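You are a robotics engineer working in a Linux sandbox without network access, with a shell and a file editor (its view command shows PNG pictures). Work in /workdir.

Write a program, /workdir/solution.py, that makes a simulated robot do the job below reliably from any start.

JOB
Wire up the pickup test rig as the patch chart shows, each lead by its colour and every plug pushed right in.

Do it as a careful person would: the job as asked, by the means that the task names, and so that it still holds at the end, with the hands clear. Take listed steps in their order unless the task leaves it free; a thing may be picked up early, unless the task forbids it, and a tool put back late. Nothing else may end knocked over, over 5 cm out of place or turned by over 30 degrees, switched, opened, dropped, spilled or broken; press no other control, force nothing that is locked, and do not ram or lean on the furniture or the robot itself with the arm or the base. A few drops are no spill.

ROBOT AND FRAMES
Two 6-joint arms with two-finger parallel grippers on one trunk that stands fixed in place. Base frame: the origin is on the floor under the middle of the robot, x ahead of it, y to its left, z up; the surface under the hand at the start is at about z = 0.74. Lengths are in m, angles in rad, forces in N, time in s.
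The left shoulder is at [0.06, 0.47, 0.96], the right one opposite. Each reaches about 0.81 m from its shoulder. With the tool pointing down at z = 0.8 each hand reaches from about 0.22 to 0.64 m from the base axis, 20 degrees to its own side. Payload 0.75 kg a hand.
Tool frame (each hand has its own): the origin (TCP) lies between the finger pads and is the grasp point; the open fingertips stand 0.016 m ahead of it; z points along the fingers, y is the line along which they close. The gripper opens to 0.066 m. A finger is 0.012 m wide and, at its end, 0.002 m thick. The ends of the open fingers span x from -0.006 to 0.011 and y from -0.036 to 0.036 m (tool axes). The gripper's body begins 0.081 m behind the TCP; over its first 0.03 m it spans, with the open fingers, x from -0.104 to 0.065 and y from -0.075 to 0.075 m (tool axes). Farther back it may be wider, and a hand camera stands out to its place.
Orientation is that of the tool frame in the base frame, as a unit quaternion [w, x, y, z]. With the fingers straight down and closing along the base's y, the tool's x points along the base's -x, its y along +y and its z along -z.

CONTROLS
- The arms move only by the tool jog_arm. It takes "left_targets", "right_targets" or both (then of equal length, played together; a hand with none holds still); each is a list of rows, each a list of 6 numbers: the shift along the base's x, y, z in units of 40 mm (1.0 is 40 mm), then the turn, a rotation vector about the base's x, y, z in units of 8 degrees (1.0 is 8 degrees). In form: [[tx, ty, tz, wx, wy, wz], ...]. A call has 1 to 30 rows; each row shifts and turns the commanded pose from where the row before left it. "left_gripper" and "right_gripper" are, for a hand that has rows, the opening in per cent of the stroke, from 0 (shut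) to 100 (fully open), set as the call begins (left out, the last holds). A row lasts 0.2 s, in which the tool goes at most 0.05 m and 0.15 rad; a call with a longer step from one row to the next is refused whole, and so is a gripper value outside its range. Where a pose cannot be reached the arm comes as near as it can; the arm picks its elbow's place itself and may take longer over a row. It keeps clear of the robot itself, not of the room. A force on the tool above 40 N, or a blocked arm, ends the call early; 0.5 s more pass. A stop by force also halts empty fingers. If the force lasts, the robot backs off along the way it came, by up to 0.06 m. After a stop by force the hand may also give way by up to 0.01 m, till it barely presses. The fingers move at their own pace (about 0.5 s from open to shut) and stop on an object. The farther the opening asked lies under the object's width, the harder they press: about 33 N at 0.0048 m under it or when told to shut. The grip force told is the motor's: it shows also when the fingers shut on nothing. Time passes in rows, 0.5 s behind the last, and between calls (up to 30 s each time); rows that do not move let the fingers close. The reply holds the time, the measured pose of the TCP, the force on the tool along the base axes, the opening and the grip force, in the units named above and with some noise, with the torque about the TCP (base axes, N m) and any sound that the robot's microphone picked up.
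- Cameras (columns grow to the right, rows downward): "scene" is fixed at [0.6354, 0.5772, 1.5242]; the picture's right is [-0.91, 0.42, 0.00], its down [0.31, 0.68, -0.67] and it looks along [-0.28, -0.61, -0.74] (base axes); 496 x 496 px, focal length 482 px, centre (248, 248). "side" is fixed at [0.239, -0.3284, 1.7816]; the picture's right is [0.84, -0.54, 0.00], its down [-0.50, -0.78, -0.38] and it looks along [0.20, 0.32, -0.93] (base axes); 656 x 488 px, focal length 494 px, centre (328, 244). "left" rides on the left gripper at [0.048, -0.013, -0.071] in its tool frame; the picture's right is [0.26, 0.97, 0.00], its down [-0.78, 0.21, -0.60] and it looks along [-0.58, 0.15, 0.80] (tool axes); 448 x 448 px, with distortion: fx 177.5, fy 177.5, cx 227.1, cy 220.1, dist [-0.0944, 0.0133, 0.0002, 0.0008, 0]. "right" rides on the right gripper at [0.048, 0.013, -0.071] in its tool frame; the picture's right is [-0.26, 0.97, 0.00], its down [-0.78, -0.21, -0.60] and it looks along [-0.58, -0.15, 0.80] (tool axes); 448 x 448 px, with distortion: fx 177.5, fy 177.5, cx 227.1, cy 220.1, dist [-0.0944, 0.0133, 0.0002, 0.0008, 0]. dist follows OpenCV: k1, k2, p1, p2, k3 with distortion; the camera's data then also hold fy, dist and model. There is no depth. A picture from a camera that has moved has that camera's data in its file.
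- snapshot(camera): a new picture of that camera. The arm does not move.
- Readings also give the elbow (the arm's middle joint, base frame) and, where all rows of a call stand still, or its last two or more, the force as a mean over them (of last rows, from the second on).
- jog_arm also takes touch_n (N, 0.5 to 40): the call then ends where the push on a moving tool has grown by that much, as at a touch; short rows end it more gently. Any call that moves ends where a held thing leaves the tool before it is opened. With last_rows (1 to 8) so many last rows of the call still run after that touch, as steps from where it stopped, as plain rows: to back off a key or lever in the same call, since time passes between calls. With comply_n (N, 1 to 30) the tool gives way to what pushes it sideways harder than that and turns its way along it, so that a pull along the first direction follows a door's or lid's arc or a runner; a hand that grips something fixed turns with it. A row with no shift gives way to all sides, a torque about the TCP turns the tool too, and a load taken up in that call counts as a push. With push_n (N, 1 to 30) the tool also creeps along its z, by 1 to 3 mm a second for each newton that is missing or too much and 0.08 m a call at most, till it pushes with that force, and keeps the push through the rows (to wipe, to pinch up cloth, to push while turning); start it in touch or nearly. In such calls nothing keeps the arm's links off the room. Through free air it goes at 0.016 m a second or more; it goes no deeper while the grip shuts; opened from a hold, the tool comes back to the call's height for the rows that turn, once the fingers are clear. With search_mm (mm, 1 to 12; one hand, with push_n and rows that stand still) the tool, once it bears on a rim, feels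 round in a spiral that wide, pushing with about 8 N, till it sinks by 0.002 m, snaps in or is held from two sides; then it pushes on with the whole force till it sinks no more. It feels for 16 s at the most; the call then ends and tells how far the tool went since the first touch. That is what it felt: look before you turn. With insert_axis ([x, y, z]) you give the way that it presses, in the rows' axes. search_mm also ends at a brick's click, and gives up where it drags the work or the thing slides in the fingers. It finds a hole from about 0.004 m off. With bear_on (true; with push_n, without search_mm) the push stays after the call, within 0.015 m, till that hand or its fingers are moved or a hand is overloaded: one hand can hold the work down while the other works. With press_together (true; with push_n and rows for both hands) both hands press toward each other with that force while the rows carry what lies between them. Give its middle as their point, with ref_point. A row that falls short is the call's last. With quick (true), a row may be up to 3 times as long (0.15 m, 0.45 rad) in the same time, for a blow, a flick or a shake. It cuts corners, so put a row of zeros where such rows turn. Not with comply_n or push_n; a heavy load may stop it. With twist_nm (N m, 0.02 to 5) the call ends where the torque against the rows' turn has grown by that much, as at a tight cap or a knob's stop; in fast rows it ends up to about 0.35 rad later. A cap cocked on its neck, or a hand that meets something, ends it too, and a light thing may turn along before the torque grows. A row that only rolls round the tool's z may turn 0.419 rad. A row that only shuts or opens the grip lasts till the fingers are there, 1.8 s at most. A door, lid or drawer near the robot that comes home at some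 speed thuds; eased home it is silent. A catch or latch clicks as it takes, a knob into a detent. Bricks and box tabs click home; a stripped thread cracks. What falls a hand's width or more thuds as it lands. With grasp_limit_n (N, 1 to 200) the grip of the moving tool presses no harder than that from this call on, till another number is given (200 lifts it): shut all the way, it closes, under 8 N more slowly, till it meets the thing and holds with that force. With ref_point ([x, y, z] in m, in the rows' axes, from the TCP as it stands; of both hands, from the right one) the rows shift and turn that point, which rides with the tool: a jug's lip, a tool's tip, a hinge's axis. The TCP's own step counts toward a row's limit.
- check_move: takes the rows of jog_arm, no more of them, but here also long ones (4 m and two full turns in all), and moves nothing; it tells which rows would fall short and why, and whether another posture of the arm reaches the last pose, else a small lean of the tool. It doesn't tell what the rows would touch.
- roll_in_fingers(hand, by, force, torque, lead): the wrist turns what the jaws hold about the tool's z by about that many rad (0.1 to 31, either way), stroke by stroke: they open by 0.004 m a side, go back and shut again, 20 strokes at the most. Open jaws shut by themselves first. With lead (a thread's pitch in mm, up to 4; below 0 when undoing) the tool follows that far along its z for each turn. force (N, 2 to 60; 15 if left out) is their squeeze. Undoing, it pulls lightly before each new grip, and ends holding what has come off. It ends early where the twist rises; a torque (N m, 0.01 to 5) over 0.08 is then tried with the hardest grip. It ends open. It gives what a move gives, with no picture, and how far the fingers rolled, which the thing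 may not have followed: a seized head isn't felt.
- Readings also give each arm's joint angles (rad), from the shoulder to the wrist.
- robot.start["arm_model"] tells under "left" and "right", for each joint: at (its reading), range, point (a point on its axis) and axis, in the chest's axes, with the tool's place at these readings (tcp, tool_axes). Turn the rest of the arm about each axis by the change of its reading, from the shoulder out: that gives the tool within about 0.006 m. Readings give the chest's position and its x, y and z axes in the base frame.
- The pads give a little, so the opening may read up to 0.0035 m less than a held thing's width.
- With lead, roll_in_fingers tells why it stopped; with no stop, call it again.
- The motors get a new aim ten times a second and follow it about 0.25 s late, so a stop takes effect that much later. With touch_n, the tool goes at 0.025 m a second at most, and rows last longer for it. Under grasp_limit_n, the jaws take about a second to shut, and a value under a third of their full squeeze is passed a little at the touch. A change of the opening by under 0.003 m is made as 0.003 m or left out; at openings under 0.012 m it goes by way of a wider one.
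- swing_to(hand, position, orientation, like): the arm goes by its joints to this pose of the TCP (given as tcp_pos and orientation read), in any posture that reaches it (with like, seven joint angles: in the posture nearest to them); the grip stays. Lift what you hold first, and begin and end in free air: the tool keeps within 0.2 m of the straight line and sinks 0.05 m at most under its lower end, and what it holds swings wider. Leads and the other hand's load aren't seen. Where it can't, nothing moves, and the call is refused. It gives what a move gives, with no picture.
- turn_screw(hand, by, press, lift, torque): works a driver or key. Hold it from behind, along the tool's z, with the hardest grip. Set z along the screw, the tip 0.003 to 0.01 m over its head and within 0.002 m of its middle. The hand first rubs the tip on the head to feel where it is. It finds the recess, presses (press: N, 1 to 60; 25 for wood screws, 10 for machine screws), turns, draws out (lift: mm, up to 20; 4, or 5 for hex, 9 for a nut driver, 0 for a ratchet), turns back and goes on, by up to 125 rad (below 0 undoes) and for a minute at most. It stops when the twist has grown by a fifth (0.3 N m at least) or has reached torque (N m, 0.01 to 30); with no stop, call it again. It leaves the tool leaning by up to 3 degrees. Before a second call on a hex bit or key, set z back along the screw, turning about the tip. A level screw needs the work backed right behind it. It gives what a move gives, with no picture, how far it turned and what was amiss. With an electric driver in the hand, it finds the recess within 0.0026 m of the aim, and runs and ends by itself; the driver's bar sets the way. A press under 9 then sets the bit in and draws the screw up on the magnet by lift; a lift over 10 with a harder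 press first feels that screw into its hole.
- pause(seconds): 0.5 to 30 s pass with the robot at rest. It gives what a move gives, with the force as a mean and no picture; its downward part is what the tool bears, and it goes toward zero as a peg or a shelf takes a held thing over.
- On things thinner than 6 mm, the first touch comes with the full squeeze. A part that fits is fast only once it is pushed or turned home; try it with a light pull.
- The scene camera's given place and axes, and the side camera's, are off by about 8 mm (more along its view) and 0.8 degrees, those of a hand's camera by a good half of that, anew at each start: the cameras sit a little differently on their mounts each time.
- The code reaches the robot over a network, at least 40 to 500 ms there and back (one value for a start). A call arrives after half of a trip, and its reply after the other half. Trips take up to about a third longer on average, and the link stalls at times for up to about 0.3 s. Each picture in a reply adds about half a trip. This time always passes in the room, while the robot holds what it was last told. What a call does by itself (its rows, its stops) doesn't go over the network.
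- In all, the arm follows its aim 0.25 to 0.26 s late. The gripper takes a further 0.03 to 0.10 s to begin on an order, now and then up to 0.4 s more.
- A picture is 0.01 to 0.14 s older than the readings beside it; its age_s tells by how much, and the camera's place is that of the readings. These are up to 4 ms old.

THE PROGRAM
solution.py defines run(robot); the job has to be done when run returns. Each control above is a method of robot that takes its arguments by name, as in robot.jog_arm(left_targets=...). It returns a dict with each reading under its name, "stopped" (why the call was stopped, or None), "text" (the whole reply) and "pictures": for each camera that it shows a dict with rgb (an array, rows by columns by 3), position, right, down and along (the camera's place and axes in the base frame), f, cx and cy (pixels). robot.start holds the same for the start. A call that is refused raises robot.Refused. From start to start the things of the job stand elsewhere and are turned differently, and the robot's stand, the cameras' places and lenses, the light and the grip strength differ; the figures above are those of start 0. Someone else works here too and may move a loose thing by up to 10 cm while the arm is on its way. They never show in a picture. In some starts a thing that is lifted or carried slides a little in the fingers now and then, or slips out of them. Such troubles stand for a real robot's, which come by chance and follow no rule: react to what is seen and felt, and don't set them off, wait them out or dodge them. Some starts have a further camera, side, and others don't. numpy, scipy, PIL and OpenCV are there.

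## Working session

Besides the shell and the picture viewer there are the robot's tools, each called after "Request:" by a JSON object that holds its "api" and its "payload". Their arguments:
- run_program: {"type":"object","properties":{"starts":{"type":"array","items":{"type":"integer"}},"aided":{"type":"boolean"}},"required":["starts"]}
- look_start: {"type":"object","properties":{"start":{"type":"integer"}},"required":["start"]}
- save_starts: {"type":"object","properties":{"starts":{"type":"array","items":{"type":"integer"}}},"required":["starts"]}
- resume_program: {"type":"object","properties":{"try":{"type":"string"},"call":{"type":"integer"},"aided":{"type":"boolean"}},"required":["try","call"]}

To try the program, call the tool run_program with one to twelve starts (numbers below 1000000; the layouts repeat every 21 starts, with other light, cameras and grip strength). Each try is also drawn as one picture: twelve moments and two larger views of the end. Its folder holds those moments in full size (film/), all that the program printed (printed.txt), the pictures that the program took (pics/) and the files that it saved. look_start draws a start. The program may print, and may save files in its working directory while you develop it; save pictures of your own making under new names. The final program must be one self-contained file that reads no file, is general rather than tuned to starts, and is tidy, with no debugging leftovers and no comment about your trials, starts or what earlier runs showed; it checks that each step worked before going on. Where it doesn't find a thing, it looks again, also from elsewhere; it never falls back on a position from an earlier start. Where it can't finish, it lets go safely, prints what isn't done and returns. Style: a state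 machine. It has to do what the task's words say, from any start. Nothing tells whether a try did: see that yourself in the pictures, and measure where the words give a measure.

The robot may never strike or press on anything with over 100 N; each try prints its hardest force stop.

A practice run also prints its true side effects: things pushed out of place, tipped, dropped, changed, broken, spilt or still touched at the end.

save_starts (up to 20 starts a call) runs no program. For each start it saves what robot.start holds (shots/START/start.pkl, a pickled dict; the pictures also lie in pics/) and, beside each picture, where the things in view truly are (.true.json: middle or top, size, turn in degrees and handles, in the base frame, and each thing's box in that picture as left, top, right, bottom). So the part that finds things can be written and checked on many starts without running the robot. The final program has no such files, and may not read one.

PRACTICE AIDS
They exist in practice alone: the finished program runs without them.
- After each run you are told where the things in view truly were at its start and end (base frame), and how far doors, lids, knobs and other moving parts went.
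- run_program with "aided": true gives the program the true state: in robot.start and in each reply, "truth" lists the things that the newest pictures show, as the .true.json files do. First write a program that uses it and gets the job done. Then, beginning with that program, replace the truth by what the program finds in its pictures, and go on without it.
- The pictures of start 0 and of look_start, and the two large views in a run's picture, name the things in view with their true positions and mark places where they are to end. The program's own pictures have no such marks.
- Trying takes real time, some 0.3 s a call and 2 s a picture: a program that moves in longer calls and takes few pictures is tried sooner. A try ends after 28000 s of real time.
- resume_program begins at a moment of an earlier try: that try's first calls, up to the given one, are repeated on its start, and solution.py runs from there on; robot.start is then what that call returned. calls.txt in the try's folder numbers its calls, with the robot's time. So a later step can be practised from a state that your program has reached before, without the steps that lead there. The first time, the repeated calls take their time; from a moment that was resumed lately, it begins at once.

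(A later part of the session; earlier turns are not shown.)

```bash
cd /workdir; sed -n 1,420p src/h_job.py
```

```text
# ---------------------------------------------------------------- the job

TABLE_HEIGHT = 0.74
CALIBRATION_POSES = ((-0.07, -0.05, 0.11, 0, 0), (-0.08, 0.03, 0.09, 0, 35), (-0.05, 0, 0.09, 75, 35), (-0.04, -0.1, 0.09, -25, 30),
                     (-0.05, -0.08, 0.1, 110, 5), (-0.05, -0.1, 0.1, -70, 0), (-0.05, -0.02, 0.08, 40, 15))
CHART_POSES = ((-0.04, 0, 0.15, 0, 72), (-0.04, -0.08, 0.15, 15, 72), (-0.08, 0.05, 0.18, -10, 68), (-0.04, -0.12, 0.17, -5, 75),
               (-0.04, 0.08, 0.17, 15, 75), (0.02, 0, 0.17, 0, 70))
SURVEY_SPOTS = ((-0.05, 0.31), (-0.05, -0.31), (0.13, 0.32), (0.13, -0.32), (-0.17, 0.1), (-0.17, -0.1),
                (0, 0.1), (0, -0.1), (-0.15, 0.42), (-0.15, -0.42), (0.05, 0.48), (0.05, -0.48))
PATIENCE, MOST_ATTEMPTS, MOST_SETBACKS = 5, 15, 60
LANDING_X = -0.16
HOME_GAP = 0.0012


class Job:
    """The state machine: each state is a method that returns the next state."""

    def __init__(self, robot):
        self.link = Link(robot)
        self.arms = [Arm(self.link, "left"), Arm(self.link, "right")]
        self.calibration = Calibration(self.arms, TABLE_HEIGHT)
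        self.room = Room(TABLE_HEIGHT)
        self.generator = np.random.default_rng(0)
        self.arm, self.parked, self.setbacks = self.arms[1], set(), 0
        self.wiring, self.plugged, self.last_seen, self.snapped, self.home = {}, {}, {}, set(), set()
        self.attempts, self.detours = Counter(), Counter()
        self.task = self.colour = self.socket = self.planners = self.planner = None
        self.views = self.plugs = self.plug = self.grasp = self.rest = None
        self.held = self.yaw = self.landing = self.insertion = None
        self.side = self.flights = self.mishaps = 0
        self.letdowns, self.setback = [], None

    def run(self, state):
        while state:
            trace(self, state)
            try:
                state = state()
            except (Setback, self.link.robot.Refused) as setback:
                say('SETBACK', self.colour, setback)
                self.setback, self.setbacks, self.mishaps = setback, self.setbacks + 1, self.mishaps + 1
                state = self.recover if self.setbacks < MOST_SETBACKS + 5 else None
        missing = [name for name in SOCKETS if name not in self.home]
        if missing:
            print("Not done: no plug is seated in " + ", ".join(missing) + ".")

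    # ---- helpers

    def noise(self):
        """Noise for the plans' costs that grows with each attempt, so that a failed way is not simply repeated."""
        return min(0.3 * (self.attempts[self.task] - 1), 1.0) * self.generator.random()

    def travel(self, goal, opening=None, step=0.035, allowed=None):
        arm = self.arm
        if goal is None:
            raise Setback("the hand's goal is out of reach")
        width = max(arm.reading("gripper_width"), (opening or 0) / 100 * STROKE)
        cargo = [(*self.held.at(along), 0.003) for along in (0.01, PIN_TIP - 0.003)] if self.held else ()
        path = self.room.route(arm, arm.joints, goal, width, step, cargo, allowed)
        if path is None:
            raise Setback("found no free way for the hand")
        arm.follow(path, opening=opening, still=1)

    def park(self):
        arm = self.arm
        if arm not in self.parked:
            self.travel(arm.inverse(np.array([0.3, -0.42 * arm.side, 1.03]), leaning(0, 0)), step=0.045)
            self.parked.add(arm)

    def use(self, arm):
        if arm is not self.arm:
            self.park()
        self.arm = arm
        self.parked.discard(arm)

    def look(self, tag=''):
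        camera = self.arm.look()
        if self.calibration.follow_rig(camera):
            say('RIG MOVED', self.calibration.rig, self.room.origin, self.room.yaw)
            self.room.update(self.calibration.rig, self.plugged)
        keep(camera, f'{self.colour}_{tag}', fingers=camera.fingers, room=self.room, pose=self.arm.pose)
        return View(camera, self.room)

    def look_at(self, target, distances, tag='', arms=None, **wishes):
        """A view of target by the hand that suits it, or None."""
        for arm in arms or sorted(self.arms, key=lambda arm: norm(target - arm.shoulder) - 0.12 * (arm is self.arm)):
            q = self.room.viewpoint(arm, target, distances, **wishes)
            if q is not None:
                self.use(arm)
                self.travel(q, opening=100)
                return self.look(tag)
        return None

    def look_across(self, plug, sight, arm, distances, tag=''):
        """A view of a plug that tells how far along the line of sight it is, or None."""
        def slant_cost(slant):
            return 5 * max(0.7 - abs(np.cross(slant, sight) @ plug.direction), 0) + 0.5 * (1 - slant[2])

        return self.look_at(plug.middle, distances, tag, [arm], slant_cost=slant_cost)

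    def free_plugs(self, view, colour):
        """The plugs of a lead that a view seems to show outside the sockets, likeliest first."""
        plugs = []
        for plug in sorted((lying_plug(view, colour, point) for point in view.blobs(colour)[:5]), key=lambda plug: -plug.score):
            if plug.score > 0.45 and all(norm(plug.middle - other.middle) > 0.01 for other in plugs):
                plugs.append(plug)
        return plugs

    def sequel_cost(self, socket):
        """About what the lead's second plug will cost if its first one goes into this socket."""
        other = next(name for name in self.wiring[self.colour] if name != socket)
        if other in self.plugged:
            return 0
        planner = Planner(self.room.with_plug(socket, self.colour), self.arms, other, socket, self.noise)
        return planner.least_cost + 0.5 * (SOCKETS[socket][0] > SOCKETS[other][0])

    def partner_side(self, plug):
        """1 where the lead's other plug lies beside this one on its left, -1 on its right, else 0."""
        offsets = [(other.middle - plug.middle) @ plug.axes for other in self.plugs]
        return next((np.sign(y) for x, y, _ in offsets if abs(x) < 0.03 and 0.025 < abs(y) < 0.06), 0)

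    def side_cost(self, plug, planner):
        """A cord curls to the side on which its other plug lay. That should be toward its other socket or the rig's middle."""
        y = SOCKETS[planner.socket][1]
        other = next(SOCKETS[name][1] for name in self.wiring[self.colour] if name != planner.socket)
        wanted = np.sign(y if abs(y) > 0.13 else y - other)
        return 0 if planner.anchor else 0.75 * (1 - wanted * self.partner_side(plug))

    def turn(self, task):
        """The round in which a task is due. A plug that stays stuck is tried again after each further plug has gone in."""
        if task in self.plugged:
            return max(self.attempts[task] - 1 - (len(self.plugged) - 1 - list(self.plugged).index(task)), 0)
        return self.attempts[task] // PATIENCE

    def least_score(self):
        """How well a plug has to show in the pictures; less with each attempt, since something may lie on it."""
        return max(0.78 - 0.06 * self.attempts[self.task], 0.5)

    def find_socket(self, camera):
        """Where a hand's own picture shows the socket, or None."""
        expected = self.calibration.on_panel(camera)
        for reaches, spread in (((), (0.0015, 0.006)), ((8, 4), (0.003, 0.006)), ((20, 8, 4), (0.01, 0.03))):
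            found = track_panel(expected, reaches, spread)
            if found:
                return camera.place + camera.axes @ found[0].axes.T @ (np.r_[SOCKETS[self.socket], 0] - found[0].place)
        return None

    def seen_in_hand(self, view):
        """The held plug as a view shows it, slid along its own axis."""
        pose = self.arm.pose
        seen = self.held.out_of_frame(*pose).refined([view], self.colour, (0.002, 0.0005, 0, 0, 0)).in_frame(*pose)
        say('inhand', round(seen.score, 2), np.round((seen.middle - self.held.middle) @ self.held.axes * 1000, 1), self.arm.reading('gripper_width'))
        slide = (seen.middle - self.held.middle) @ self.held.direction * (seen.score > 0.7)
        return Plug(self.held.at(slide), self.held.direction, seen.score, self.held.axes[:, 1])

    def landing_spot(self):
        """Where in front of the rig to let a lead's loose end down, so that its cord passes well beside the socket."""
        x, y = SOCKETS[self.socket]

        def cost(spot):
            swing = self.yaw - self.room.yaw + np.arctan2(spot - y, x - LANDING_X) - 0.38 * self.side
            return 2 * max(0.8 - abs(swing), 0) + 0.3 * (swing * self.side > 0) + 4 * abs(spot - y) + 15 * max(abs(spot) - 0.1, 0)

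        return self.room.to_base((LANDING_X, min(y + np.linspace(-0.08, 0.08, 17), key=cost), -RIG_HEIGHT))

    def hover(self):
        """The joints that hold the plug upright over its socket."""
        axes = upright(self.held, self.yaw)
        q = self.arm.inverse(self.room.socket(self.socket) + HOVER * UP - axes @ self.held.at(PIN_TIP), axes)
        if q is None:
            raise Setback("the socket is out of reach")
        return q

    def check_home(self):
        """Looks at the plug in the socket; returns the socket's place and the gap under the plug's barrel.

        A plug is home once it has snapped and shows no gap. After several further pushes one of the two signs will do.
        """
        view = self.look('standing')
        hole = self.find_socket(view.camera)
        gap = 0.004 if hole is None else view.gap(self.colour, hole)
        signs = (self.socket in self.snapped) + int(gap < HOME_GAP)
        say('standing', hole is not None and round(gap * 1000, 1))
        if signs + (self.attempts[self.socket] > 3) >= 2:
            say('SEATED', self.socket, 'attempt', self.attempts[self.task])
            self.home.add(self.socket)
        return self.room.socket(self.socket) if hole is None else hole, gap

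    def socket_of(self, plug):
        """The socket that a plug stands in, if any."""
        return next((name for name in SOCKETS if plug.dip > 1 and norm(plug.middle - self.room.socket(name) - 0.014 * UP) < 0.01), None)

    def set_plugged(self, socket, colour):
        """Notes which lead is in a socket; None for none."""
        self.plugged[socket] = colour
        if colour is None:
            del self.plugged[socket]
            self.snapped.discard(socket)
        self.room.update(self.calibration.rig, self.plugged)

    def is_hopeless(self, plug):
        """Whether what looks like a plug has twice been gone for in vain at this place."""
        return sum(norm(plug.middle - place) < 0.015 for place in self.letdowns) >= 2

    def check_grip(self):
        if self.arm.reading("gripper_width") < self.held.least_width:
            raise Setback("the plug slipped out of the fingers")

    def lift(self):
        arm = self.arm
        place, axes = arm.pose
        for shift in (0.035 * UP, 0.03 * UP - 0.02 * axes[:, 2], 0.015 * UP):
            path = arm.line(arm.joints, place + shift, step=0.012)
            if path:
                arm.follow(path)
                return

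    def sidestep(self):
        """Moves the hand level, out from under the loops of the plugged leads."""
        arm, room, width = self.arm, self.room, self.arm.reading("gripper_width")
        here = arm.joints
        if room.snag(arm, here) > 0.005 and not (self.held and self.planner.anchor):
            paths = [arm.line(here, arm.pose[0] + length * heading(k * np.pi / 6)) for length in (0.03, 0.06) for k in range(12)]
            least = min(room.clearance(arm, here, width), 0.005)
            paths = [path for path in paths if path and all(room.clearance(arm, q, width) >= least for q in path)]
            say('SIDESTEP', room.snag(arm, here), min([room.snag(arm, p[-1]) for p in paths], default=None))
            arm.follow(min(paths + [[here]], key=lambda path: room.snag(arm, path[-1]) + 0.001 * len(path)))

    def close_on(self, goal):
        """Brings the grasp's point to goal and shuts the fingers; returns their opening."""
        arm, grasp, plug = self.arm, self.grasp, self.plug
        axes = grasp.pose(plug)[1]
        arm.follow([], still=1, opening=grasp.opening)
        approach = Approach(arm, axes, grasp.point, -0.018 * axes[:, 2])
        approach.line_up(goal, 0.35, lambda miss: (abs(miss @ plug.axes) < (0.002, 0.002, 0.001)).all())
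        miss = approach.glide(goal, (0.23, 0.11, 0))
        width = arm.grip(0)
        say('width', width, arm.reading('grasp_force'), 'passes', approach.passes, 'miss', np.round(miss @ plug.axes * 1000, 1))
        return width

    def withdraw(self):
        """Draws the open fingers back from the plug that they have let go."""
        arm = self.arm
        place, axes = arm.pose
        for shift in (0.012 * UP - 0.045 * axes[:, 2], -0.035 * axes[:, 2], 0.03 * UP - 0.02 * axes[:, 2], 0.04 * UP):
            path = arm.line(arm.joints, place + shift, step=0.012)
            if path:
                arm.follow(path, still=1)
                return

    def stops_at(self, points, goal):
        """Joints that bring the held plug to these points, one after the other, on its way to the joints of goal."""
        arm, stops = self.arm, [goal]
        here, axes = arm.joints, arm.forward(goal)[1]
        for point in points[::-1]:
            turns = [rot_z(k * np.pi / 12) @ each for k in range(24) for each in (axes, arm.pose[1])]
            for nearer in (0, 0.03, 0.06, 0.1):
                spot = point + nearer * unit(arm.shoulder - point)
                poses = [arm.inverse(spot - turned @ self.held.middle, turned) for turned in turns]
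                poses = [q for q in poses if arm.slack(q) > 0.1 and self.room.clearance(arm, q, 0.012) > 0.012]
                if poses:
                    stops.insert(0, min(poses, key=lambda q: norm(q - stops[0]) ** 2 + 0.3 * norm(q - here) ** 2))
                    break
        return stops[:-1]

    def bring(self, goal, root=None, reach=CORD_REACH):
        """Carries the held plug to the joints of goal, never farther from root than its cord reaches."""
        arm = self.arm

        def span(q):
            return norm(self.held.out_of_frame(*arm.forward(q)).at(PLUG_TAIL) - root)

        limit = None if root is None else max(reach, span(arm.joints) + 0.005, span(goal) + 0.005)
        self.travel(goal, step=0.025, allowed=limit and (lambda q: span(q) < limit))
        self.last_seen[self.colour] = arm.locate(self.held.middle)
        self.check_grip()

    def fly(self, spot, goal):
        """Lifts the held lead clear of everything, and lets its hanging plug down at spot."""
        arm, room = self.arm, self.room
        over = spot - HANG_AHEAD * unit(arm.forward(goal)[1][:, 2] * (1, 1, 0))
        heights = room.table + HANG_DROP + np.array([0.17, 0.15, -0.012])
        for q in self.stops_at([np.r_[point[:2], z] for point, z in zip((arm.pose[0], over, over), heights)], goal):
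            self.bring(q)

    # ---- states

    def start(self):
        for arm in self.arms:
            self.arm = arm
            self.park()
        return self.calibrate

    def calibrate(self):
        for arm in self.arms:
            self.use(arm)
            for x, y in ((0.43, 0.03), (0.4, 0.1), (0.43, -0.05), (0.48, 0.05)):
                if not self.calibration.count(arm):
                    self.calibrate_at(np.array([x, y - 0.13 * (arm.side > 0), 0.91]), 10, 10)
            for x, y, z, yaw, tilt in CALIBRATION_POSES:
                if 0 < self.calibration.count(arm) < 9:
                    self.calibrate_at(self.room.to_base((x, arm.side * y + 0.06 * (arm.side < 0), z)), yaw, tilt)
            if self.calibration.count(arm) < 4:
                raise Setback("did not see the rig")
        say('cal', self.calibration.rig, [(self.calibration.count(a), a.offsets, a.mount_error) for a in self.arms])
        return self.read_chart

    def calibrate_at(self, place, yaw, tilt):
        arm = self.arm
        for nearer in (0, 0.03, 0.06, 0.09):
            q = arm.inverse(place + nearer * unit((arm.shoulder - place) * (1, 1, 0)), leaning(arm.side * rad(yaw), rad(tilt)))
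            if arm.slack(q) > 0.05:
                self.travel(q)
                if self.calibration.add(arm, arm.look()):
                    self.room.update(self.calibration.rig, self.plugged)
                return

    def read_chart(self):
        room = self.room
        for arm, (x, y, z, yaw, tilt) in product(self.arms[::-1], CHART_POSES):
            q = arm.inverse(room.origin + (x, y, z), leaning(rad(yaw), rad(tilt)))
            if arm.slack(q) > 0.05 and room.clearance(arm, q, STROKE) > 0.015:
                self.use(arm)
                self.travel(q)
                chart = read_wiring(self.look('chart'), room.table)
                say('chart', chart)
                if chart:
                    self.wiring, *pose = chart
                    room.add_chart(*pose)
                    return self.survey
        raise Setback("could not read the chart")

    def survey(self):
        scores = Counter()
        for x, y in sorted(SURVEY_SPOTS[:4], key=lambda spot: spot[1]):
            view = self.look_at(self.room.to_base((x, y, -RIG_HEIGHT)), (0.24,), 'survey')
            for colour in self.wiring if view else ():
                for plug in self.free_plugs(view, colour)[:1]:
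                    score = plug.score - norm(plug.middle - view.camera.place)
                    if score > scores[colour]:
                        scores[colour], self.last_seen[colour] = score, plug.middle
        say('survey', self.last_seen, {k: round(float(v), 2) for k, v in scores.items()})
        return self.choose

    def choose(self):
        """Works from the back left to the front right, so that no plug bars the way; a lead that keeps failing waits."""
        order = sorted(self.wiring, key=lambda colour: -sum(np.dot(SOCKETS[name], (3, 1)) for name in self.wiring[colour]))
        tasks = [(colour, *(name for name in self.wiring[colour] if name not in self.plugged)) for colour in order]
        stuck = [name for name in self.plugged if name not in self.home]
        tasks = [task for task in stuck + [task for task in tasks if task[1:]] if self.attempts[task] < MOST_ATTEMPTS]
        if not tasks:
            return self.finish
        self.task = min(tasks, key=self.turn)
        self.attempts[self.task] += 1
        self.mishaps = 0
        if self.task in stuck:
            self.socket, self.colour = self.task, self.plugged[self.task]
            return self.regrip
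        self.colour, *free = self.task
        anchor = next((name for name in self.wiring[self.colour] if name in self.plugged), None)
        self.planners = [Planner(self.room, self.arms, name, anchor, self.noise) for name in free]
        return self.find

    def find(self):
        room, colour, anchor = self.room, self.colour, self.planners[0].anchor
        spots = [room.to_base((x, y, -RIG_HEIGHT)) for x, y in SURVEY_SPOTS]
        if anchor:
            spots = [room.socket(anchor) + room.axes @ (x, y, 0) for x, y in product((-0.12, 0.04), (0, -0.13, 0.13))]
        if colour in self.last_seen:
            spots = [self.last_seen[colour]] + sorted(spots, key=lambda spot: norm(spot - self.last_seen[colour]))
        for number, spot in enumerate(spots):
            wide = self.look_at(np.r_[spot[:2], room.level(spot) + 0.01], (0.17, 0.23) if number == 0 else (0.23,), 'wide')
            guesses = [plug for plug in self.free_plugs(wide, colour) if not self.is_hopeless(plug)] if wide else []
            say('guesses', [show(self, g) for g in guesses])
            self.views, self.plugs = [wide], [plug for plug in guesses if plug.score > 0.88]
            if self.plugs and not anchor and self.attempts[self.task] == 1:
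                return self.plan
            for guess in guesses[:2]:
                close = self.look_across(guess, unit(wide.camera.place - guess.middle), wide.camera.arm, (0.14, 0.18, 0.22), 'close')
                if close:
                    self.views = [wide, close]
                    near = [plug for plug in self.free_plugs(close, colour) if norm(plug.middle - guess.middle) < 0.1]
                    plugs = [spatial_plug(self.views, colour, plug.middle, room.table) for plug in near[:3]]
                    plugs = [plug for plug in plugs if plug.score > self.least_score() and not self.is_hopeless(plug)]
                    for name in filter(None, map(self.socket_of, plugs)):
                        if name in self.wiring[colour] and name not in self.plugged:
                            self.set_plugged(name, colour)
                            return self.choose
                    self.plugs = [plug.sharpened(self.views, colour) for plug in plugs if self.socket_of(plug) not in self.plugged]
                    say('plugs', [show(self, p) for p in plugs], [show(self, p) for p in self.plugs])
                    if self.plugs:
                        return self.plan
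        self.letdowns = []
        raise Setback("did not find the plug")

    def plan(self):
        """Takes the best way of getting the plug into its socket, by way of a resting place if need be."""
        plugs, view = self.plugs, self.views[-1]
        self.letdowns += [plug.middle for plug in plugs]
        sequels = {planner: self.sequel_cost(planner.socket) for planner in self.planners}
        ways = [(cost + sequel + self.side_cost(plug, planner), planner, *rest) for planner, sequel in sequels.items()
                for plug in plugs for cost, *rest in planner.direct_ways(plug, view)]
        best = min(sequels, key=lambda planner: planner.least_cost + sequels[planner])
        detour = best.least_cost + sequels[best] + 2.5 + 1.5 * self.detours[self.task]
        if all(way[0] > detour for way in ways):
            ways += [(cost + detour, best, *rest) for cost, *rest in best.indirect_ways(plugs, view, self.colour)]
        if not ways:
            raise Setback("found no way to take the plug")
        cost, self.planner, self.grasp, self.plug, self.rest = min(ways, key=lambda way: way[0] + 0.15 * (way[2].arm is not self.arm))
        self.socket, self.side, self.flights = self.planner.socket, self.partner_side(self.plug), 0
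        if not self.rest:
            self.grasp = self.planner.deepest(self.grasp, self.plug)
        say('sequels', [(p.socket, round(p.least_cost, 1), round(s, 1)) for p, s in sequels.items()], self.socket, 'point', np.round(self.grasp.point * 1000, 1), 'side', self.side, 'skew', self.grasp.skew)
        self.last_seen[self.colour] = self.plug.middle
        say('plan', len(ways), round(cost, 2), show(self, self.plug), self.grasp.arm.name, 'tilt', round(np.degrees(self.grasp.tilt)), 'z', self.grasp.pose(self.plug)[1][:, 2], 'rest', self.rest and show(self, self.rest))
        return self.pinch if isinstance(self.plug, CordPiece) else self.measure

    def measure(self):
        """Fixes the plug's pose from the side and from just before the grasp."""
        grasp, plug, colour, arm = self.grasp, self.plug, self.colour, self.grasp.arm
        before = grasp.joints(self.room, plug)[1]
```

```bash
cd /workdir; sed -n 420,640p src/h_job.py
```

```text
        before = grasp.joints(self.room, plug)[1]
        sight = unit(arm.camera_pose(before)[0] - plug.middle)

        def suits(view):
            offset = view.camera.place - plug.middle
            return view.camera.arm is arm and norm(offset) < 0.19 and abs(np.cross(unit(offset), sight) @ plug.direction) > 0.5

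        views = [view for view in self.views if suits(view)]
        if not views:
            view = self.look_across(plug, sight, arm, (0.125, 0.15, 0.18), 'side')
            views = [view] if view else self.views
        self.use(arm)
        self.travel(before, opening=70)
        views = views + [self.look('before')]
        rough = plug.refined(views, colour, (0.004, 0.004, 0.003, 0.1, 0.1), 9)
        self.plug = rough.sharpened(views, colour).sharpened(views, colour)
        say('measure', show(self, rough), show(self, self.plug), 'shift', np.round((self.plug.middle - plug.middle) @ plug.axes * 1000, 1), 'base', [round(abs(np.cross(unit(v.camera.place - plug.middle), sight) @ plug.direction), 2) for v in views[:-1]])
        if rough.score < self.least_score() - 0.02 or self.socket_of(rough) in self.plugged or not grasp.joints(self.room, self.plug, -0.003):
            raise Setback("the plug is not where it was")
        return self.pick

    def pick(self):
        arm, grasp, plug = self.arm, self.grasp, self.plug
        width = self.close_on(plug.at(GRIP_ALONG))
        if not 0.008 < width < 0.028:
            raise Setback("the fingers missed the plug")
        held, self.grasp = plug.in_frame(*arm.pose), grasp.squared()
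        self.held = Plug(held.middle * (1, 0, 1), unit(held.direction * (1, 0, 1)), across=held.axes[:, 1])
        if not self.rest:
            self.held = self.seen_in_hand(self.look('shut'))
            if width > 0.0125 or self.held.score < 0.4 or abs((self.held.middle - grasp.held.middle) @ self.held.direction) > 0.005:
                raise Setback("the plug lies badly in the fingers")
        return self.take_up

    def pinch(self):
        """Takes a lead by its cord."""
        self.use(self.grasp.arm)
        self.travel(self.grasp.joints(self.room, self.plug)[1], opening=PICK_OPENING)
        self.close_on(self.plug.at(GRIP_ALONG) - 0.002 * UP)
        self.held = self.plug.in_frame(*self.arm.pose)
        return self.take_up

    def take_up(self):
        self.lift()
        self.sidestep()
        self.check_grip()
        self.letdowns = []
        return self.lay_down if self.rest else self.carry

    def lay_down(self):
        arm, room = self.arm, self.room
        place, axes = self.grasp.pose(self.rest)
        poses = self.grasp.joints(room, self.rest)
        if not poses:
            raise Setback("the resting place is out of reach")
        above = poses[1]
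        if not self.planner.anchor:
            self.fly(self.rest.at(-0.1), above)
        self.bring(above, self.planner.cord_root)
        arm.move(place, axes, 0.006)
        self.held = None
        self.detours[self.task] += 1
        arm.grip(PICK_OPENING)
        self.last_seen[self.colour] = self.rest.middle
        self.withdraw()
        return self.choose

    def carry(self):
        way = self.planner.insertion(self.arm, self.held) or self.planner.insertion(self.arm, self.held, -0.002)
        if way is None:
            raise Setback("found no way into the socket")
        self.yaw = way[1]
        say('way', round(way[0], 2), 'yaw', round(np.degrees(self.yaw - self.room.yaw)), np.round(self.hover(), 2))
        if self.planner.anchor:
            self.bring(self.hover(), self.planner.cord_root)
        else:
            self.landing = self.landing_spot()
            return self.drape
        return self.aim

    def drape(self):
        """Lets a lead's loose end down at its landing spot, and takes the held plug on to its socket."""
        say('landing', np.round(self.room.to_panel(self.landing) * 1000))
        self.flights += 1
        self.fly(self.landing, self.hover())
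        self.bring(self.hover(), self.landing, CORD_REACH + 0.04)
        return self.aim

    def aim(self):
        """Finds the socket in the hand's own picture, and sees whether the plug has slid."""
        arm = self.arm
        view = self.look('hover')
        hole = self.find_socket(view.camera)
        if hole is None:
            say('LOST SOCKET')
            arm.move(arm.pose[0] + 0.06 * UP)
            self.look('high')
            self.bring(self.hover())
            view = self.look('hover')
            hole = self.find_socket(view.camera)
        say('hole', hole is not None and np.round((hole - self.room.socket(self.socket)) * 1000, 1))
        hole = self.room.socket(self.socket) if hole is None else hole
        beside = view.cord_beside(self.colour, hole, self.yaw)
        say('cords', {c: round(float(view.cord_beside(c, hole, self.yaw)) * 1000) for c in self.wiring if abs(view.cord_beside(c, hole, self.yaw)) < 0.03})
        if abs(beside) < 0.0075 and not self.planner.anchor and self.flights < 3:
            say('REFLY')
            away = np.sign(beside if abs(beside) > 0.002 else -self.room.to_panel(self.landing)[1])
            self.landing = self.landing + 0.05 * away * self.room.axes[:, 1]
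            return self.drape
        seen = self.seen_in_hand(view)
        if norm(seen.middle - self.held.middle) > 0.0015:
            self.held = seen
        shot(self.link, 'scene', '_hover')
        self.insertion = Insertion(arm, self.held, self.yaw, hole)
        return self.feel

    def feel(self):
        """Feels for the socket with the pin."""
        while not self.insertion.peck():
            self.check_grip()
        return self.push

    def push(self):
        self.insertion.push()
        if not self.insertion.inside:
            raise Setback("the plug did not go in")
        return self.rock

    def rock(self):
        """Without a snap, makes sure that the pin is in the socket and that the plug has not toppled beside it."""
        if not self.insertion.snapped and self.socket not in self.plugged:
            play = self.insertion.play()
            say('PLAY', round(play * 1000, 1), round(self.insertion.depth * 1000, 1))
            if play > 0.007:
                self.insertion = None
                raise Setback("the plug has toppled")
        return self.release

    def release(self):
        """Lets go of a plug that stands in its socket."""
        if self.insertion.snapped:
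            self.snapped.add(self.socket)
        say('SNAP' if self.insertion.snapped else 'STUCK', self.socket, 'attempt', self.attempts[self.task])
        if self.socket not in self.plugged and self.landing is not None:
            self.last_seen[self.colour] = self.landing + 0.04 * self.room.axes[:, 0]
        self.held = self.insertion = None
        self.set_plugged(self.socket, self.colour)
        self.arm.grip(RELEASE_OPENING)
        self.withdraw()
        return self.inspect

    def inspect(self):
        """Checks whether the plug just let go is right in."""
        self.check_home()
        shot(self.link, 'scene')
        return self.choose

    def regrip(self):
        """Takes a fresh, deep grip on a plug that has stuck in its socket."""
        planner = Planner(self.room, self.arms, self.socket, None, self.noise)
        grasps = [Grasp(grasp.arm, grasp.tilt, deeper=0.004) for grasp, _ in planner.direct_grasps]
        ways = [(planner.insertion(grasp.arm, grasp.held), grasp) for grasp in grasps]
        ways = [(way[0] + 3 * abs(grasp.tilt - DIRECT_TILTS[0]) + 0.3 * (grasp.arm is not self.arm), way[1], grasp) for way, grasp in ways if way]
        if not ways:
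            raise Setback("found no way to the stuck plug")
        _, yaw, grasp = min(ways, key=lambda way: way[0])
        arm, axes = grasp.arm, upright(grasp.held, yaw)
        self.use(arm)
        self.travel(arm.inverse(self.room.socket(self.socket) + 0.022 * UP - axes @ grasp.point - 0.036 * axes[:, 2], axes), opening=PICK_OPENING)
        hole, gap = self.check_home()
        if self.socket in self.home:
            self.withdraw()
            return self.choose
        plug = Plug(hole + (PIN_TIP - PIN_LENGTH + min(gap + 0.0005, 0.007)) * UP, -UP)
        goal = plug.at(GRIP_ALONG)
        approach = Approach(arm, axes, grasp.point + arm.pin_error, -0.018 * axes[:, 2])
        approach.line_up(goal, 0.35, lambda miss: (abs(miss @ rot_z(yaw)) < (0.002, 0.001, 0.0015)).all())
        approach.glide(goal, (0.23, 0.11, 0))
        width = arm.grip(0)
        say('REGRIP', arm.name, round(np.degrees(yaw - self.room.yaw)), width)
        if width < 0.008:
            self.set_plugged(self.socket, None)
            self.last_seen[self.colour] = hole
            raise Setback("the plug is not in its socket")
        standing = Plug(np.r_[arm.locate(grasp.point)[:2], plug.middle[2]], -UP, across=axes[:, 1])
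        self.insertion = Insertion(arm, standing.in_frame(*arm.pose), yaw, hole)
        return self.push

    def recover(self):
        """Frees the hand after a setback. A plug that is in its socket stays there; any other is laid down."""
        arm, insertion = self.arm, self.insertion
        if insertion and (insertion.inside or self.socket in self.plugged):
            return self.release if insertion.tested else self.rock
        self.insertion = None
        if isinstance(self.setback, HardStop) and not insertion and self.mishaps < 5:
            arm.retrace()
            self.sidestep()
        if self.held and self.held.least_width / 2 < arm.reading("gripper_width") < 0.028 and self.mishaps < 4:
            self.lift()
            rest = self.planner.rest_for(self.grasp, self.planner.resting_places() + [self.plug])
            if rest:
                self.rest = rest[1]
                return self.lay_down
        self.held = None
        arm.grip(PICK_OPENING)
        self.withdraw()
        if self.setbacks >= MOST_SETBACKS:
            return self.finish
        return self.choose if self.wiring else self.calibrate

    def finish(self):
        self.park()
        return None
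```

```bash
cd /workdir; cat src/c_arm.py
```

```text
# ---------------------------------------------------------------- the arms

UPPER_ARM = np.array([0.0596, 0.0, 0.3])
FOREARM, HAND = 0.3, 0.1997
ROW_SHIFT, ROW_TURN = 0.04, rad(8)
JOINT_STIFFNESS = np.array([43.0, 265.0, 227.0, 30.0, 65.0, 10.0])
STROKE = 0.066


class Setback(Exception):
    """A step did not go as planned."""


class HardStop(Setback):
    """Something has held the hand back."""


def finger_sections():
    """Along a finger: z in the tool frame, half its breadth and its thickness."""
    z = np.array([0.015, 0.007, -0.002, -0.013, -0.025, -0.038, -0.052, -0.066])
    return z, np.interp(-z, [-0.016, 0.038, 0.052], [0.006, 0.027, 0.02]), np.minimum(0.002 + 0.44 * (0.015 - z), 0.026)


@lru_cache(None)
def hand_spheres(width, side):
    """Rows of x, y, z and radius in the tool frame, with a margin that grows from the fingertips back."""
    rows = [(k * (half - thick / 2), sign * (width + thick) / 2, z, thick / 2 + 0.07 * (0.015 - z))
            for z, half, thick in zip(*finger_sections()) for k in (-1, 0, 1) for sign in (-1, 1)]
    rows += [(0, y, -0.083, 0.027) for y in np.linspace(-0.06, 0.06, 7)]
    rows += [(x, y, z, 0.023) for x, z in ((-0.098, -0.111), (-0.078, -0.122)) for y in (-0.012, 0.012)]
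    rows += [(-0.05, 0, -0.12, 0.022), (-0.012, 0, -0.11, 0.034), (0, 0, -0.15, 0.042), (0, 0, -0.2, 0.04)]
    rows += [(0.054, 0.013 * side, -0.079, 0.015), (0.034, 0.013 * side, -0.083, 0.01)]
    return np.array(rows)


class Arm:
    """One arm: its calibrated kinematics, and moves that allow for the joints' friction.

    Joint vectors and poses are the true ones, that is the readings with the offsets added.
    """

    def __init__(self, link, name):
        self.link, self.name = link, name
        model = link.reading["arm_model"][name]
        self.side = np.sign(model["axis"][0][2])
        self.shoulder = np.array(model["point"][1]) + np.round(link.reading["chest position"], 2)
        self.limits = np.delete(model["range"], 2, 0).T
        self.offsets, self.mount_error = np.zeros(6), np.zeros(6)
        self.lag, self.aim, self.sent, self.trail = np.zeros(6), None, None, []
        self.pin_error = np.array([-0.0004, 0, 0.0004])
        place, axes = self.read_pose()
        camera = Camera(link.reading["pictures"][name]).in_frame(place, axes)
        self.mount = camera.place, camera.axes

    def chain(self, q):
        """A point on each joint's axis, the axes, and the tool's pose."""
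        waist = rot_z(self.side * q[0])
        upper = waist @ rot_y(q[1])
        elbow = self.shoulder + upper @ UPPER_ARM
        fore = upper @ rot_y(q[2])
        wrist = elbow + fore[:, 2] * FOREARM
        rolled = fore @ rot_z(self.side * q[3])
        axes = rolled @ rot_y(q[4]) @ rot_z(self.side * q[5])
        points = np.array([self.shoulder, self.shoulder, elbow, wrist, wrist, wrist])
        spins = np.array([self.side * UP, waist[:, 1], waist[:, 1],
                          self.side * fore[:, 2], rolled[:, 1], self.side * axes[:, 2]])
        return points, spins, wrist + axes[:, 2] * HAND, axes

    def forward(self, q):
        return self.chain(q)[2:]

    def jacobian(self, q):
        points, spins, place, _ = self.chain(q)
        return np.c_[np.cross(spins, place - points), spins].T

    def inverse(self, place, axes, near=None):
        """The joints for a tool pose, or None; with near, on the wrist's branch nearest to it."""
        reach = place - axes[:, 2] * HAND - self.shoulder
        upper, crook = norm(UPPER_ARM), np.arctan2(UPPER_ARM[0], UPPER_ARM[2])
        cosine = (reach @ reach - upper ** 2 - FOREARM ** 2) / (2 * upper * FOREARM)
        if abs(cosine) > 1:
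            return None
        waist, bend = np.arctan2(reach[1], reach[0]), np.arccos(cosine)
        lift = np.arctan2(norm(reach[:2]), reach[2]) - np.arctan2(FOREARM * np.sin(bend), upper + FOREARM * cosine)
        m = (rot_z(waist) @ rot_y(lift + bend)).T @ axes
        q = np.array([self.side * waist, lift - crook, bend + crook, self.side * np.arctan2(m[1, 2], m[0, 2]),
                      np.arccos(np.clip(m[2, 2], -1, 1)), self.side * np.arctan2(m[2, 1], -m[2, 0])])
        if near is None:
            return q
        flipped = np.r_[q[:3], q[3] + np.pi, -q[4], q[5] + np.pi]
        return min((near + wrap(each - near) for each in (q, flipped)), key=lambda each: norm(each - near))

    def slack(self, q):
        """How far the joints are from their stops, the stretched arm and the straight wrist."""
        if q is None:
            return -1.0
        return min((q - self.limits[0]).min(), (self.limits[1] - q).min(), q[2] - 0.4, abs(q[4]) - 0.1)

    def reading(self, what):
        return self.link.reading[f"{self.name}_{what}"]

    def read_pose(self):
        quaternion = np.roll(self.reading("orientation"), -1)
        return np.array(self.reading("tcp_pos")), Rotation.from_quat(quaternion).as_matrix()

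    def read_joints(self, pose=None):
        """The joint readings, sharpened by the steadier reading of the tool's pose."""
        q = raw = np.delete(self.reading("joint angles"), 2)
        place, axes = pose or self.read_pose()
        weights = np.repeat([5.0, 0.3], 3)
        for _ in range(2):
            at, turned = self.forward(q)
            jacobian = self.jacobian(q) * weights[:, None]
            error = np.r_[place - at, rotvec(axes @ turned.T)] * weights
            q = q + np.linalg.solve(jacobian.T @ jacobian + np.eye(6), jacobian.T @ error + raw - q)
        return q

    @property
    def joints(self):
        return self.read_joints() + self.offsets

    @property
    def pose(self):
        return self.forward(self.joints)

    def camera_pose(self, q, mount_error=None):
        error = self.mount_error if mount_error is None else mount_error
        place, axes = self.forward(q)
        return place + axes @ (self.mount[0] + error[:3]), axes @ rot(error[3:]) @ self.mount[1]

    def look(self):
        """A picture from the hand, with the camera's calibrated place; its joints are the read ones."""
        picture = self.link.call("snapshot", camera=self.name)["pictures"][self.name]
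        given = Camera(picture)
        axes = given.axes @ self.mount[1].T
        q = self.read_joints((given.place - axes @ self.mount[0], axes))
        camera = Camera(picture, *self.camera_pose(q + self.offsets))
        camera.arm, camera.joints = self, q
        camera.fingers = self.finger_outlines(*self.forward(q + self.offsets))
        return camera

    def finger_outlines(self, place, axes):
        width = self.reading("gripper_width")
        corners = np.array([(k * half, width / 2 + out * thick, z) for z, half, thick in zip(*finger_sections())
                            for k in (-1, 0, 1) for out in (0, 1)])
        return [place + (corners * [1, sign, 1]) @ axes.T for sign in (-1, 1)]

    def load(self, q):
        """The torque of the arm's own weight on the shoulder and the elbow."""
        points, spins, place, _ = self.chain(q)
        masses = ((0.8, (points[1] + points[2]) / 2), (0.9, (points[2] + points[3]) / 2), (0.7, (points[3] + place) / 2))
        return [sum(9.81 * m * np.cross(UP, at - points[j]) @ spins[j] for m, at in masses[j - 1:]) for j in (1, 2)]

    def friction(self, q):
        """How far each joint's command runs ahead of it in a slow move."""
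        shoulder, elbow = np.abs(self.load(q))
        return np.array([2.4, 9.5 + 1.1 * shoulder, 2.8 + elbow, 2.0, 5.5, 2.0]) / 1000

    def command(self, q, lag):
        shoulder, elbow = self.load(q)
        sag = np.array([0, 0.002 * (shoulder - 6), 0.011 * (elbow - 1.3), 0, -0.012, 0])
        return self.forward(q - self.offsets + lag - sag)

    def send(self, poses, still=0, opening=None):
        """Commands these poses, one a row, and so many rows that stand still."""
        rows = []
        for place, axes in poses:
            shift, turn = place - self.sent[0], rotvec(axes @ self.sent[1].T)
            parts = int(max(norm(shift) / 0.048, norm(turn) / 0.145)) + 1
            rows += [list(np.r_[shift / ROW_SHIFT, turn / ROW_TURN] / parts)] * parts
            self.sent = place, axes
        rows += [[0.0] * 6] * still
        grip = {} if opening is None else {f"{self.name}_gripper": opening}
        for first in range(0, len(rows), 30):
            reply = self.link.call("jog_arm", **{f"{self.name}_targets": rows[first:first + 30]}, **grip)
            if reply["stopped"] or "out of reach" in reply["text"]:
                self.lag, reason = np.zeros(6), str(reply["stopped"] or "a pose was out of reach")
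                raise (HardStop if "force" in reason or "blocked" in reason else Setback)(reason)

    def head(self, before, goal):
        """Takes goal as the aim, and lets the command of each joint that has to move run ahead by its friction."""
        self.lag = np.where(abs(goal - before) > 2e-4, np.sign(goal - before) * self.friction(goal), self.lag)
        self.aim = goal

    def follow(self, path, again=False, **options):
        """Runs through joint vectors. With again it goes on from the last command, so that a move repeats exactly."""
        if not again:
            self.aim = self.joints
            self.sent = self.command(self.aim, self.lag)
        poses, self.trail = [], [self.aim, *path]
        for goal in path:
            self.head(self.aim, goal)
            poses.append(self.command(goal, self.lag))
        self.send(poses, **options)

    def retrace(self):
        """Goes some way back along the last move."""
        here, trail = self.pose[0], self.trail
        reached = np.argmin([norm(self.forward(q)[0] - here) for q in trail])
        self.follow(trail[reached::-1][:10], still=1)

    def press(self, path, forces, point):
        """Commands each joint vector of path, and as much beyond it as it takes to push with its force at point."""
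        poses = []
        for before, goal, force in zip([path[0], *path], path, forces):
            points, spins = self.chain(goal)[:2]
            self.head(before, goal)
            poses.append(self.command(goal, self.lag + np.cross(spins, point - points) @ force / JOINT_STIFFNESS))
        self.send(poses, still=1)

    def grip(self, opening):
        self.follow([], still=4, opening=opening)
        return self.reading("gripper_width")

    def placed(self, q, place):
        """Joints that put the tool at place with the wrist bent as in q, or None."""
        q = q.copy()
        for _ in range(12):
            error = place - self.forward(q)[0]
            if norm(error) < 2e-4:
                return q
            step = np.linalg.lstsq(self.jacobian(q)[:3, :3], error, rcond=None)[0]
            q[:3] += step / max(1, norm(step) / 0.3)
        return None

    def spaced(self, start, goal, step):
        """Evenly spaced joint vectors from start to goal, the start left out."""
        probes = [self.forward(q) for q in np.linspace(start, goal, 5)]
        longest = max(max(norm(b[0] - a[0]) / step, norm(rotvec(b[1] @ a[1].T)) / 0.13) for a, b in zip(probes, probes[1:]))
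        count = int(max(4 * longest, abs(goal - start).max() / 0.15)) + 1
        return list(np.linspace(start, goal, count + 1)[1:])

    def blend(self, start, goal, step):
        """Like spaced, but with the tool on a straight line as far as the arm reaches it."""
        path, ends = self.spaced(start, goal, step), (self.forward(start)[0], self.forward(goal)[0])
        line = [self.placed(q, place) for q, place in zip(path, np.linspace(*ends, len(path) + 1)[1:])]
        return line if all(self.slack(q) > -0.05 for q in line) else path

    def line(self, start, place, axes=None, step=0.02):
        """Joint vectors that carry the tool along a line, turning evenly, or None where that is out of reach."""
        p0, r0 = self.forward(start)
        turn = np.zeros(3) if axes is None else rotvec(axes @ r0.T)
        count = int(max(norm(place - p0) / step, norm(turn) / 0.12)) + 1
        path = [start]
        for share in np.arange(1, count + 1) / count:
            q = self.inverse(p0 + share * (place - p0), rot(share * turn) @ r0, path[-1])
            if self.slack(q) < -0.05:
                return None
            path.append(q)
        return path[1:]

    def move(self, place, axes=None, step=0.02, **options):
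        path = self.line(self.joints, place, axes, step)
        if path is None:
            raise Setback("a straight move was out of reach")
        self.follow(path, **options)

    def locate(self, point):
        place, axes = self.pose
        return place + axes @ point

    def spheres(self, q, width, cargo=()):
        """Centres and radii of spheres that cover the hand, the forearm and the cargo, given in the tool frame."""
        points, _, place, axes = self.chain(q)
        hand = np.vstack([hand_spheres(round(width, 3), self.side), *cargo])
        forearm = np.linspace(points[3], points[2], 6)[1:]
        return np.r_[place + hand[:, :3] @ axes.T, forearm], np.r_[hand[:, 3], [0.04] * 5]


class Approach:
    """A straight way in for a point of the tool, starting back behind its goal.

    The hand swivels a little about that point on the way, so that no joint sticks. The way then repeats
    closely, and each pass aims off by what the one before it missed.
    """

    def __init__(self, arm, axes, point, back):
        self.arm, self.axes, self.point, self.back = arm, axes, point, back
        self.bias, self.miss, self.passes = np.zeros(3), np.zeros(3), 0
        inverse = np.linalg.pinv(arm.jacobian(arm.joints))
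        swivels = [twist * UP + 0.045 * heading(k * np.pi / 6) for twist in (-0.09, -0.05, 0.05, 0.09) for k in range(12)]
        rates = abs(np.array([np.r_[back - np.cross(swivel, axes @ point), swivel] for swivel in swivels]) @ inverse.T)
        self.swivel = swivels[np.argmax(np.minimum(rates.min(1), 0.025) - 0.02 * rates.max(1))]

    def glide(self, goal, shares):
        """Passes through these shares of the way, 1 being its start and 0 the goal; returns how far off it ends."""
        arm, path = self.arm, [self.arm.joints]
        for share in shares:
            axes = rot(share * self.swivel) @ self.axes
            path.append(arm.inverse(goal + self.bias + share * self.back - axes @ self.point, axes, path[-1]))
            if path[-1] is None:
                raise Setback("an approach was out of reach")
        arm.follow(path[1:], again=self.passes > 0, still=1)
        return goal + shares[-1] * self.back - arm.locate(self.point)

    def line_up(self, goal, share, good):
        """Repeats the way as far as share, till good accepts the miss."""
        for _ in range(5):
            self.bias += np.clip(self.miss * (0.9 if self.passes == 1 else 0.7), -0.005, 0.005)
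            self.miss = self.glide(goal, [1, *np.linspace(1, share, 5)])
            self.passes += 1
            if good(self.miss):
                break
        return self.miss


class Link:
    """The robot, with its newest readings."""

    def __init__(self, robot):
        self.robot, self.reading = robot, dict(robot.start)
        self.snaps = 0

    def call(self, control, **arguments):
        reply = getattr(self.robot, control)(**arguments)
        self.reading.update({key: value for key, value in reply.items() if key != "pictures"})
        self.snaps += "snap" in str(reply.get("heard"))
        return reply


class Calibration:
    """Joint offsets, camera mounts and the rig's pose, fitted to the hands' views of the panel."""

    SPREAD = np.r_[0.03, 0.015, 0.015, 0.06, 0.04, 0.06, [0.005] * 3, [0.008] * 3]
    MODEL_NOISE = np.diag(np.repeat([0.0003, 0.0012], 3) ** 2)

    def __init__(self, arms, table):
        self.arms, self.views = arms, []
        self.rig = np.array([0.5, -0.07, table + RIG_HEIGHT, 0.0])
        self.panel_z = self.rig[2]

    def on_panel(self, camera, rig=None):
        rig = self.rig if rig is None else rig
        return camera.in_frame(rig[:3], rot_z(rig[3]))

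    def to_base(self, point):
        return self.rig[:3] + rot_z(self.rig[3]) @ point

    def follow_rig(self, camera):
        """Checks the rig's place in a picture that should show it well; tells whether it has moved."""
        expected = self.on_panel(camera)
        near = norm(LINE_POINTS - expected.place, axis=1) < 0.3
        if (expected.sees(LINE_POINTS, 20) & near).sum() < 120 or expected.place[2] < 0.09:
            return False
        found = track_panel(expected, (), (0.004, 0.01))
        for rig in () if found else search_panel(camera, self.rig[2])[:12:3]:
            found = found or track_panel(self.on_panel(camera, rig), (12, 5), (0.004, 0.02))
        if not found:
            return False
        seen, turn = found[0], camera.axes @ found[0].axes.T
        spot = np.r_[seen.place[:2].clip(-RIG_HALF, RIG_HALF), 0]
        yaw, there = np.arctan2(turn[1, 0], turn[0, 0]), camera.place + turn @ (spot - seen.place)
        if norm((there - self.to_base(spot))[:2]) < 0.004 and abs(yaw - self.rig[3]) < 0.02:
            return False
        self.rig = np.r_[(there - rot_z(yaw) @ spot)[:2], self.rig[2], yaw]
        return True

    def count(self, arm):
        return sum(view[0] is arm for view in self.views)

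    def add(self, arm, camera):
        """Takes a picture into the fit; tells whether it showed the panel."""
        known = self.count(arm)
        guesses = [self.rig] if known else search_panel(camera, self.rig[2])[:12:3]
        for rig in guesses:
            reaches = (28, 12, 5) if known < 3 else (12, 5)
            found = track_panel(self.on_panel(camera, rig), reaches, (0.01, 0.06))
            if found:
                if not self.views:
                    self.rig = rig
                seen, information = found
                weight = np.linalg.cholesky(np.linalg.inv(np.linalg.inv(information) + self.MODEL_NOISE)).T
                self.views.append((arm, camera.joints, seen.place, seen.axes, weight))
                self.fit()
                return True
        return False

    def fit(self):
        def residuals(x):
            turn, errors = rot_z(x[3]), [x[4:] / np.tile(self.SPREAD, len(self.arms)), [(x[2] - self.panel_z) / 0.004]]
            for arm, q, place, axes, weight in self.views:
                own = x[4:].reshape(-1, 12)[self.arms.index(arm)]
                at, turned = arm.camera_pose(q + own[:6], own[6:])
                errors.append(weight @ np.r_[(at - x[:3]) @ turn - place, rotvec(turn.T @ turned @ axes.T)])
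            return np.concatenate(errors)

        start = np.concatenate([self.rig] + [np.r_[arm.offsets, arm.mount_error] for arm in self.arms])
        result = least_squares(residuals, start, loss="soft_l1", f_scale=3, x_scale=0.01, ftol=1e-4)
        self.rig = result.x[:4]
        for arm, own in zip(self.arms, result.x[4:].reshape(-1, 12)):
            arm.offsets, arm.mount_error = own[:6], own[6:]
        return result
```

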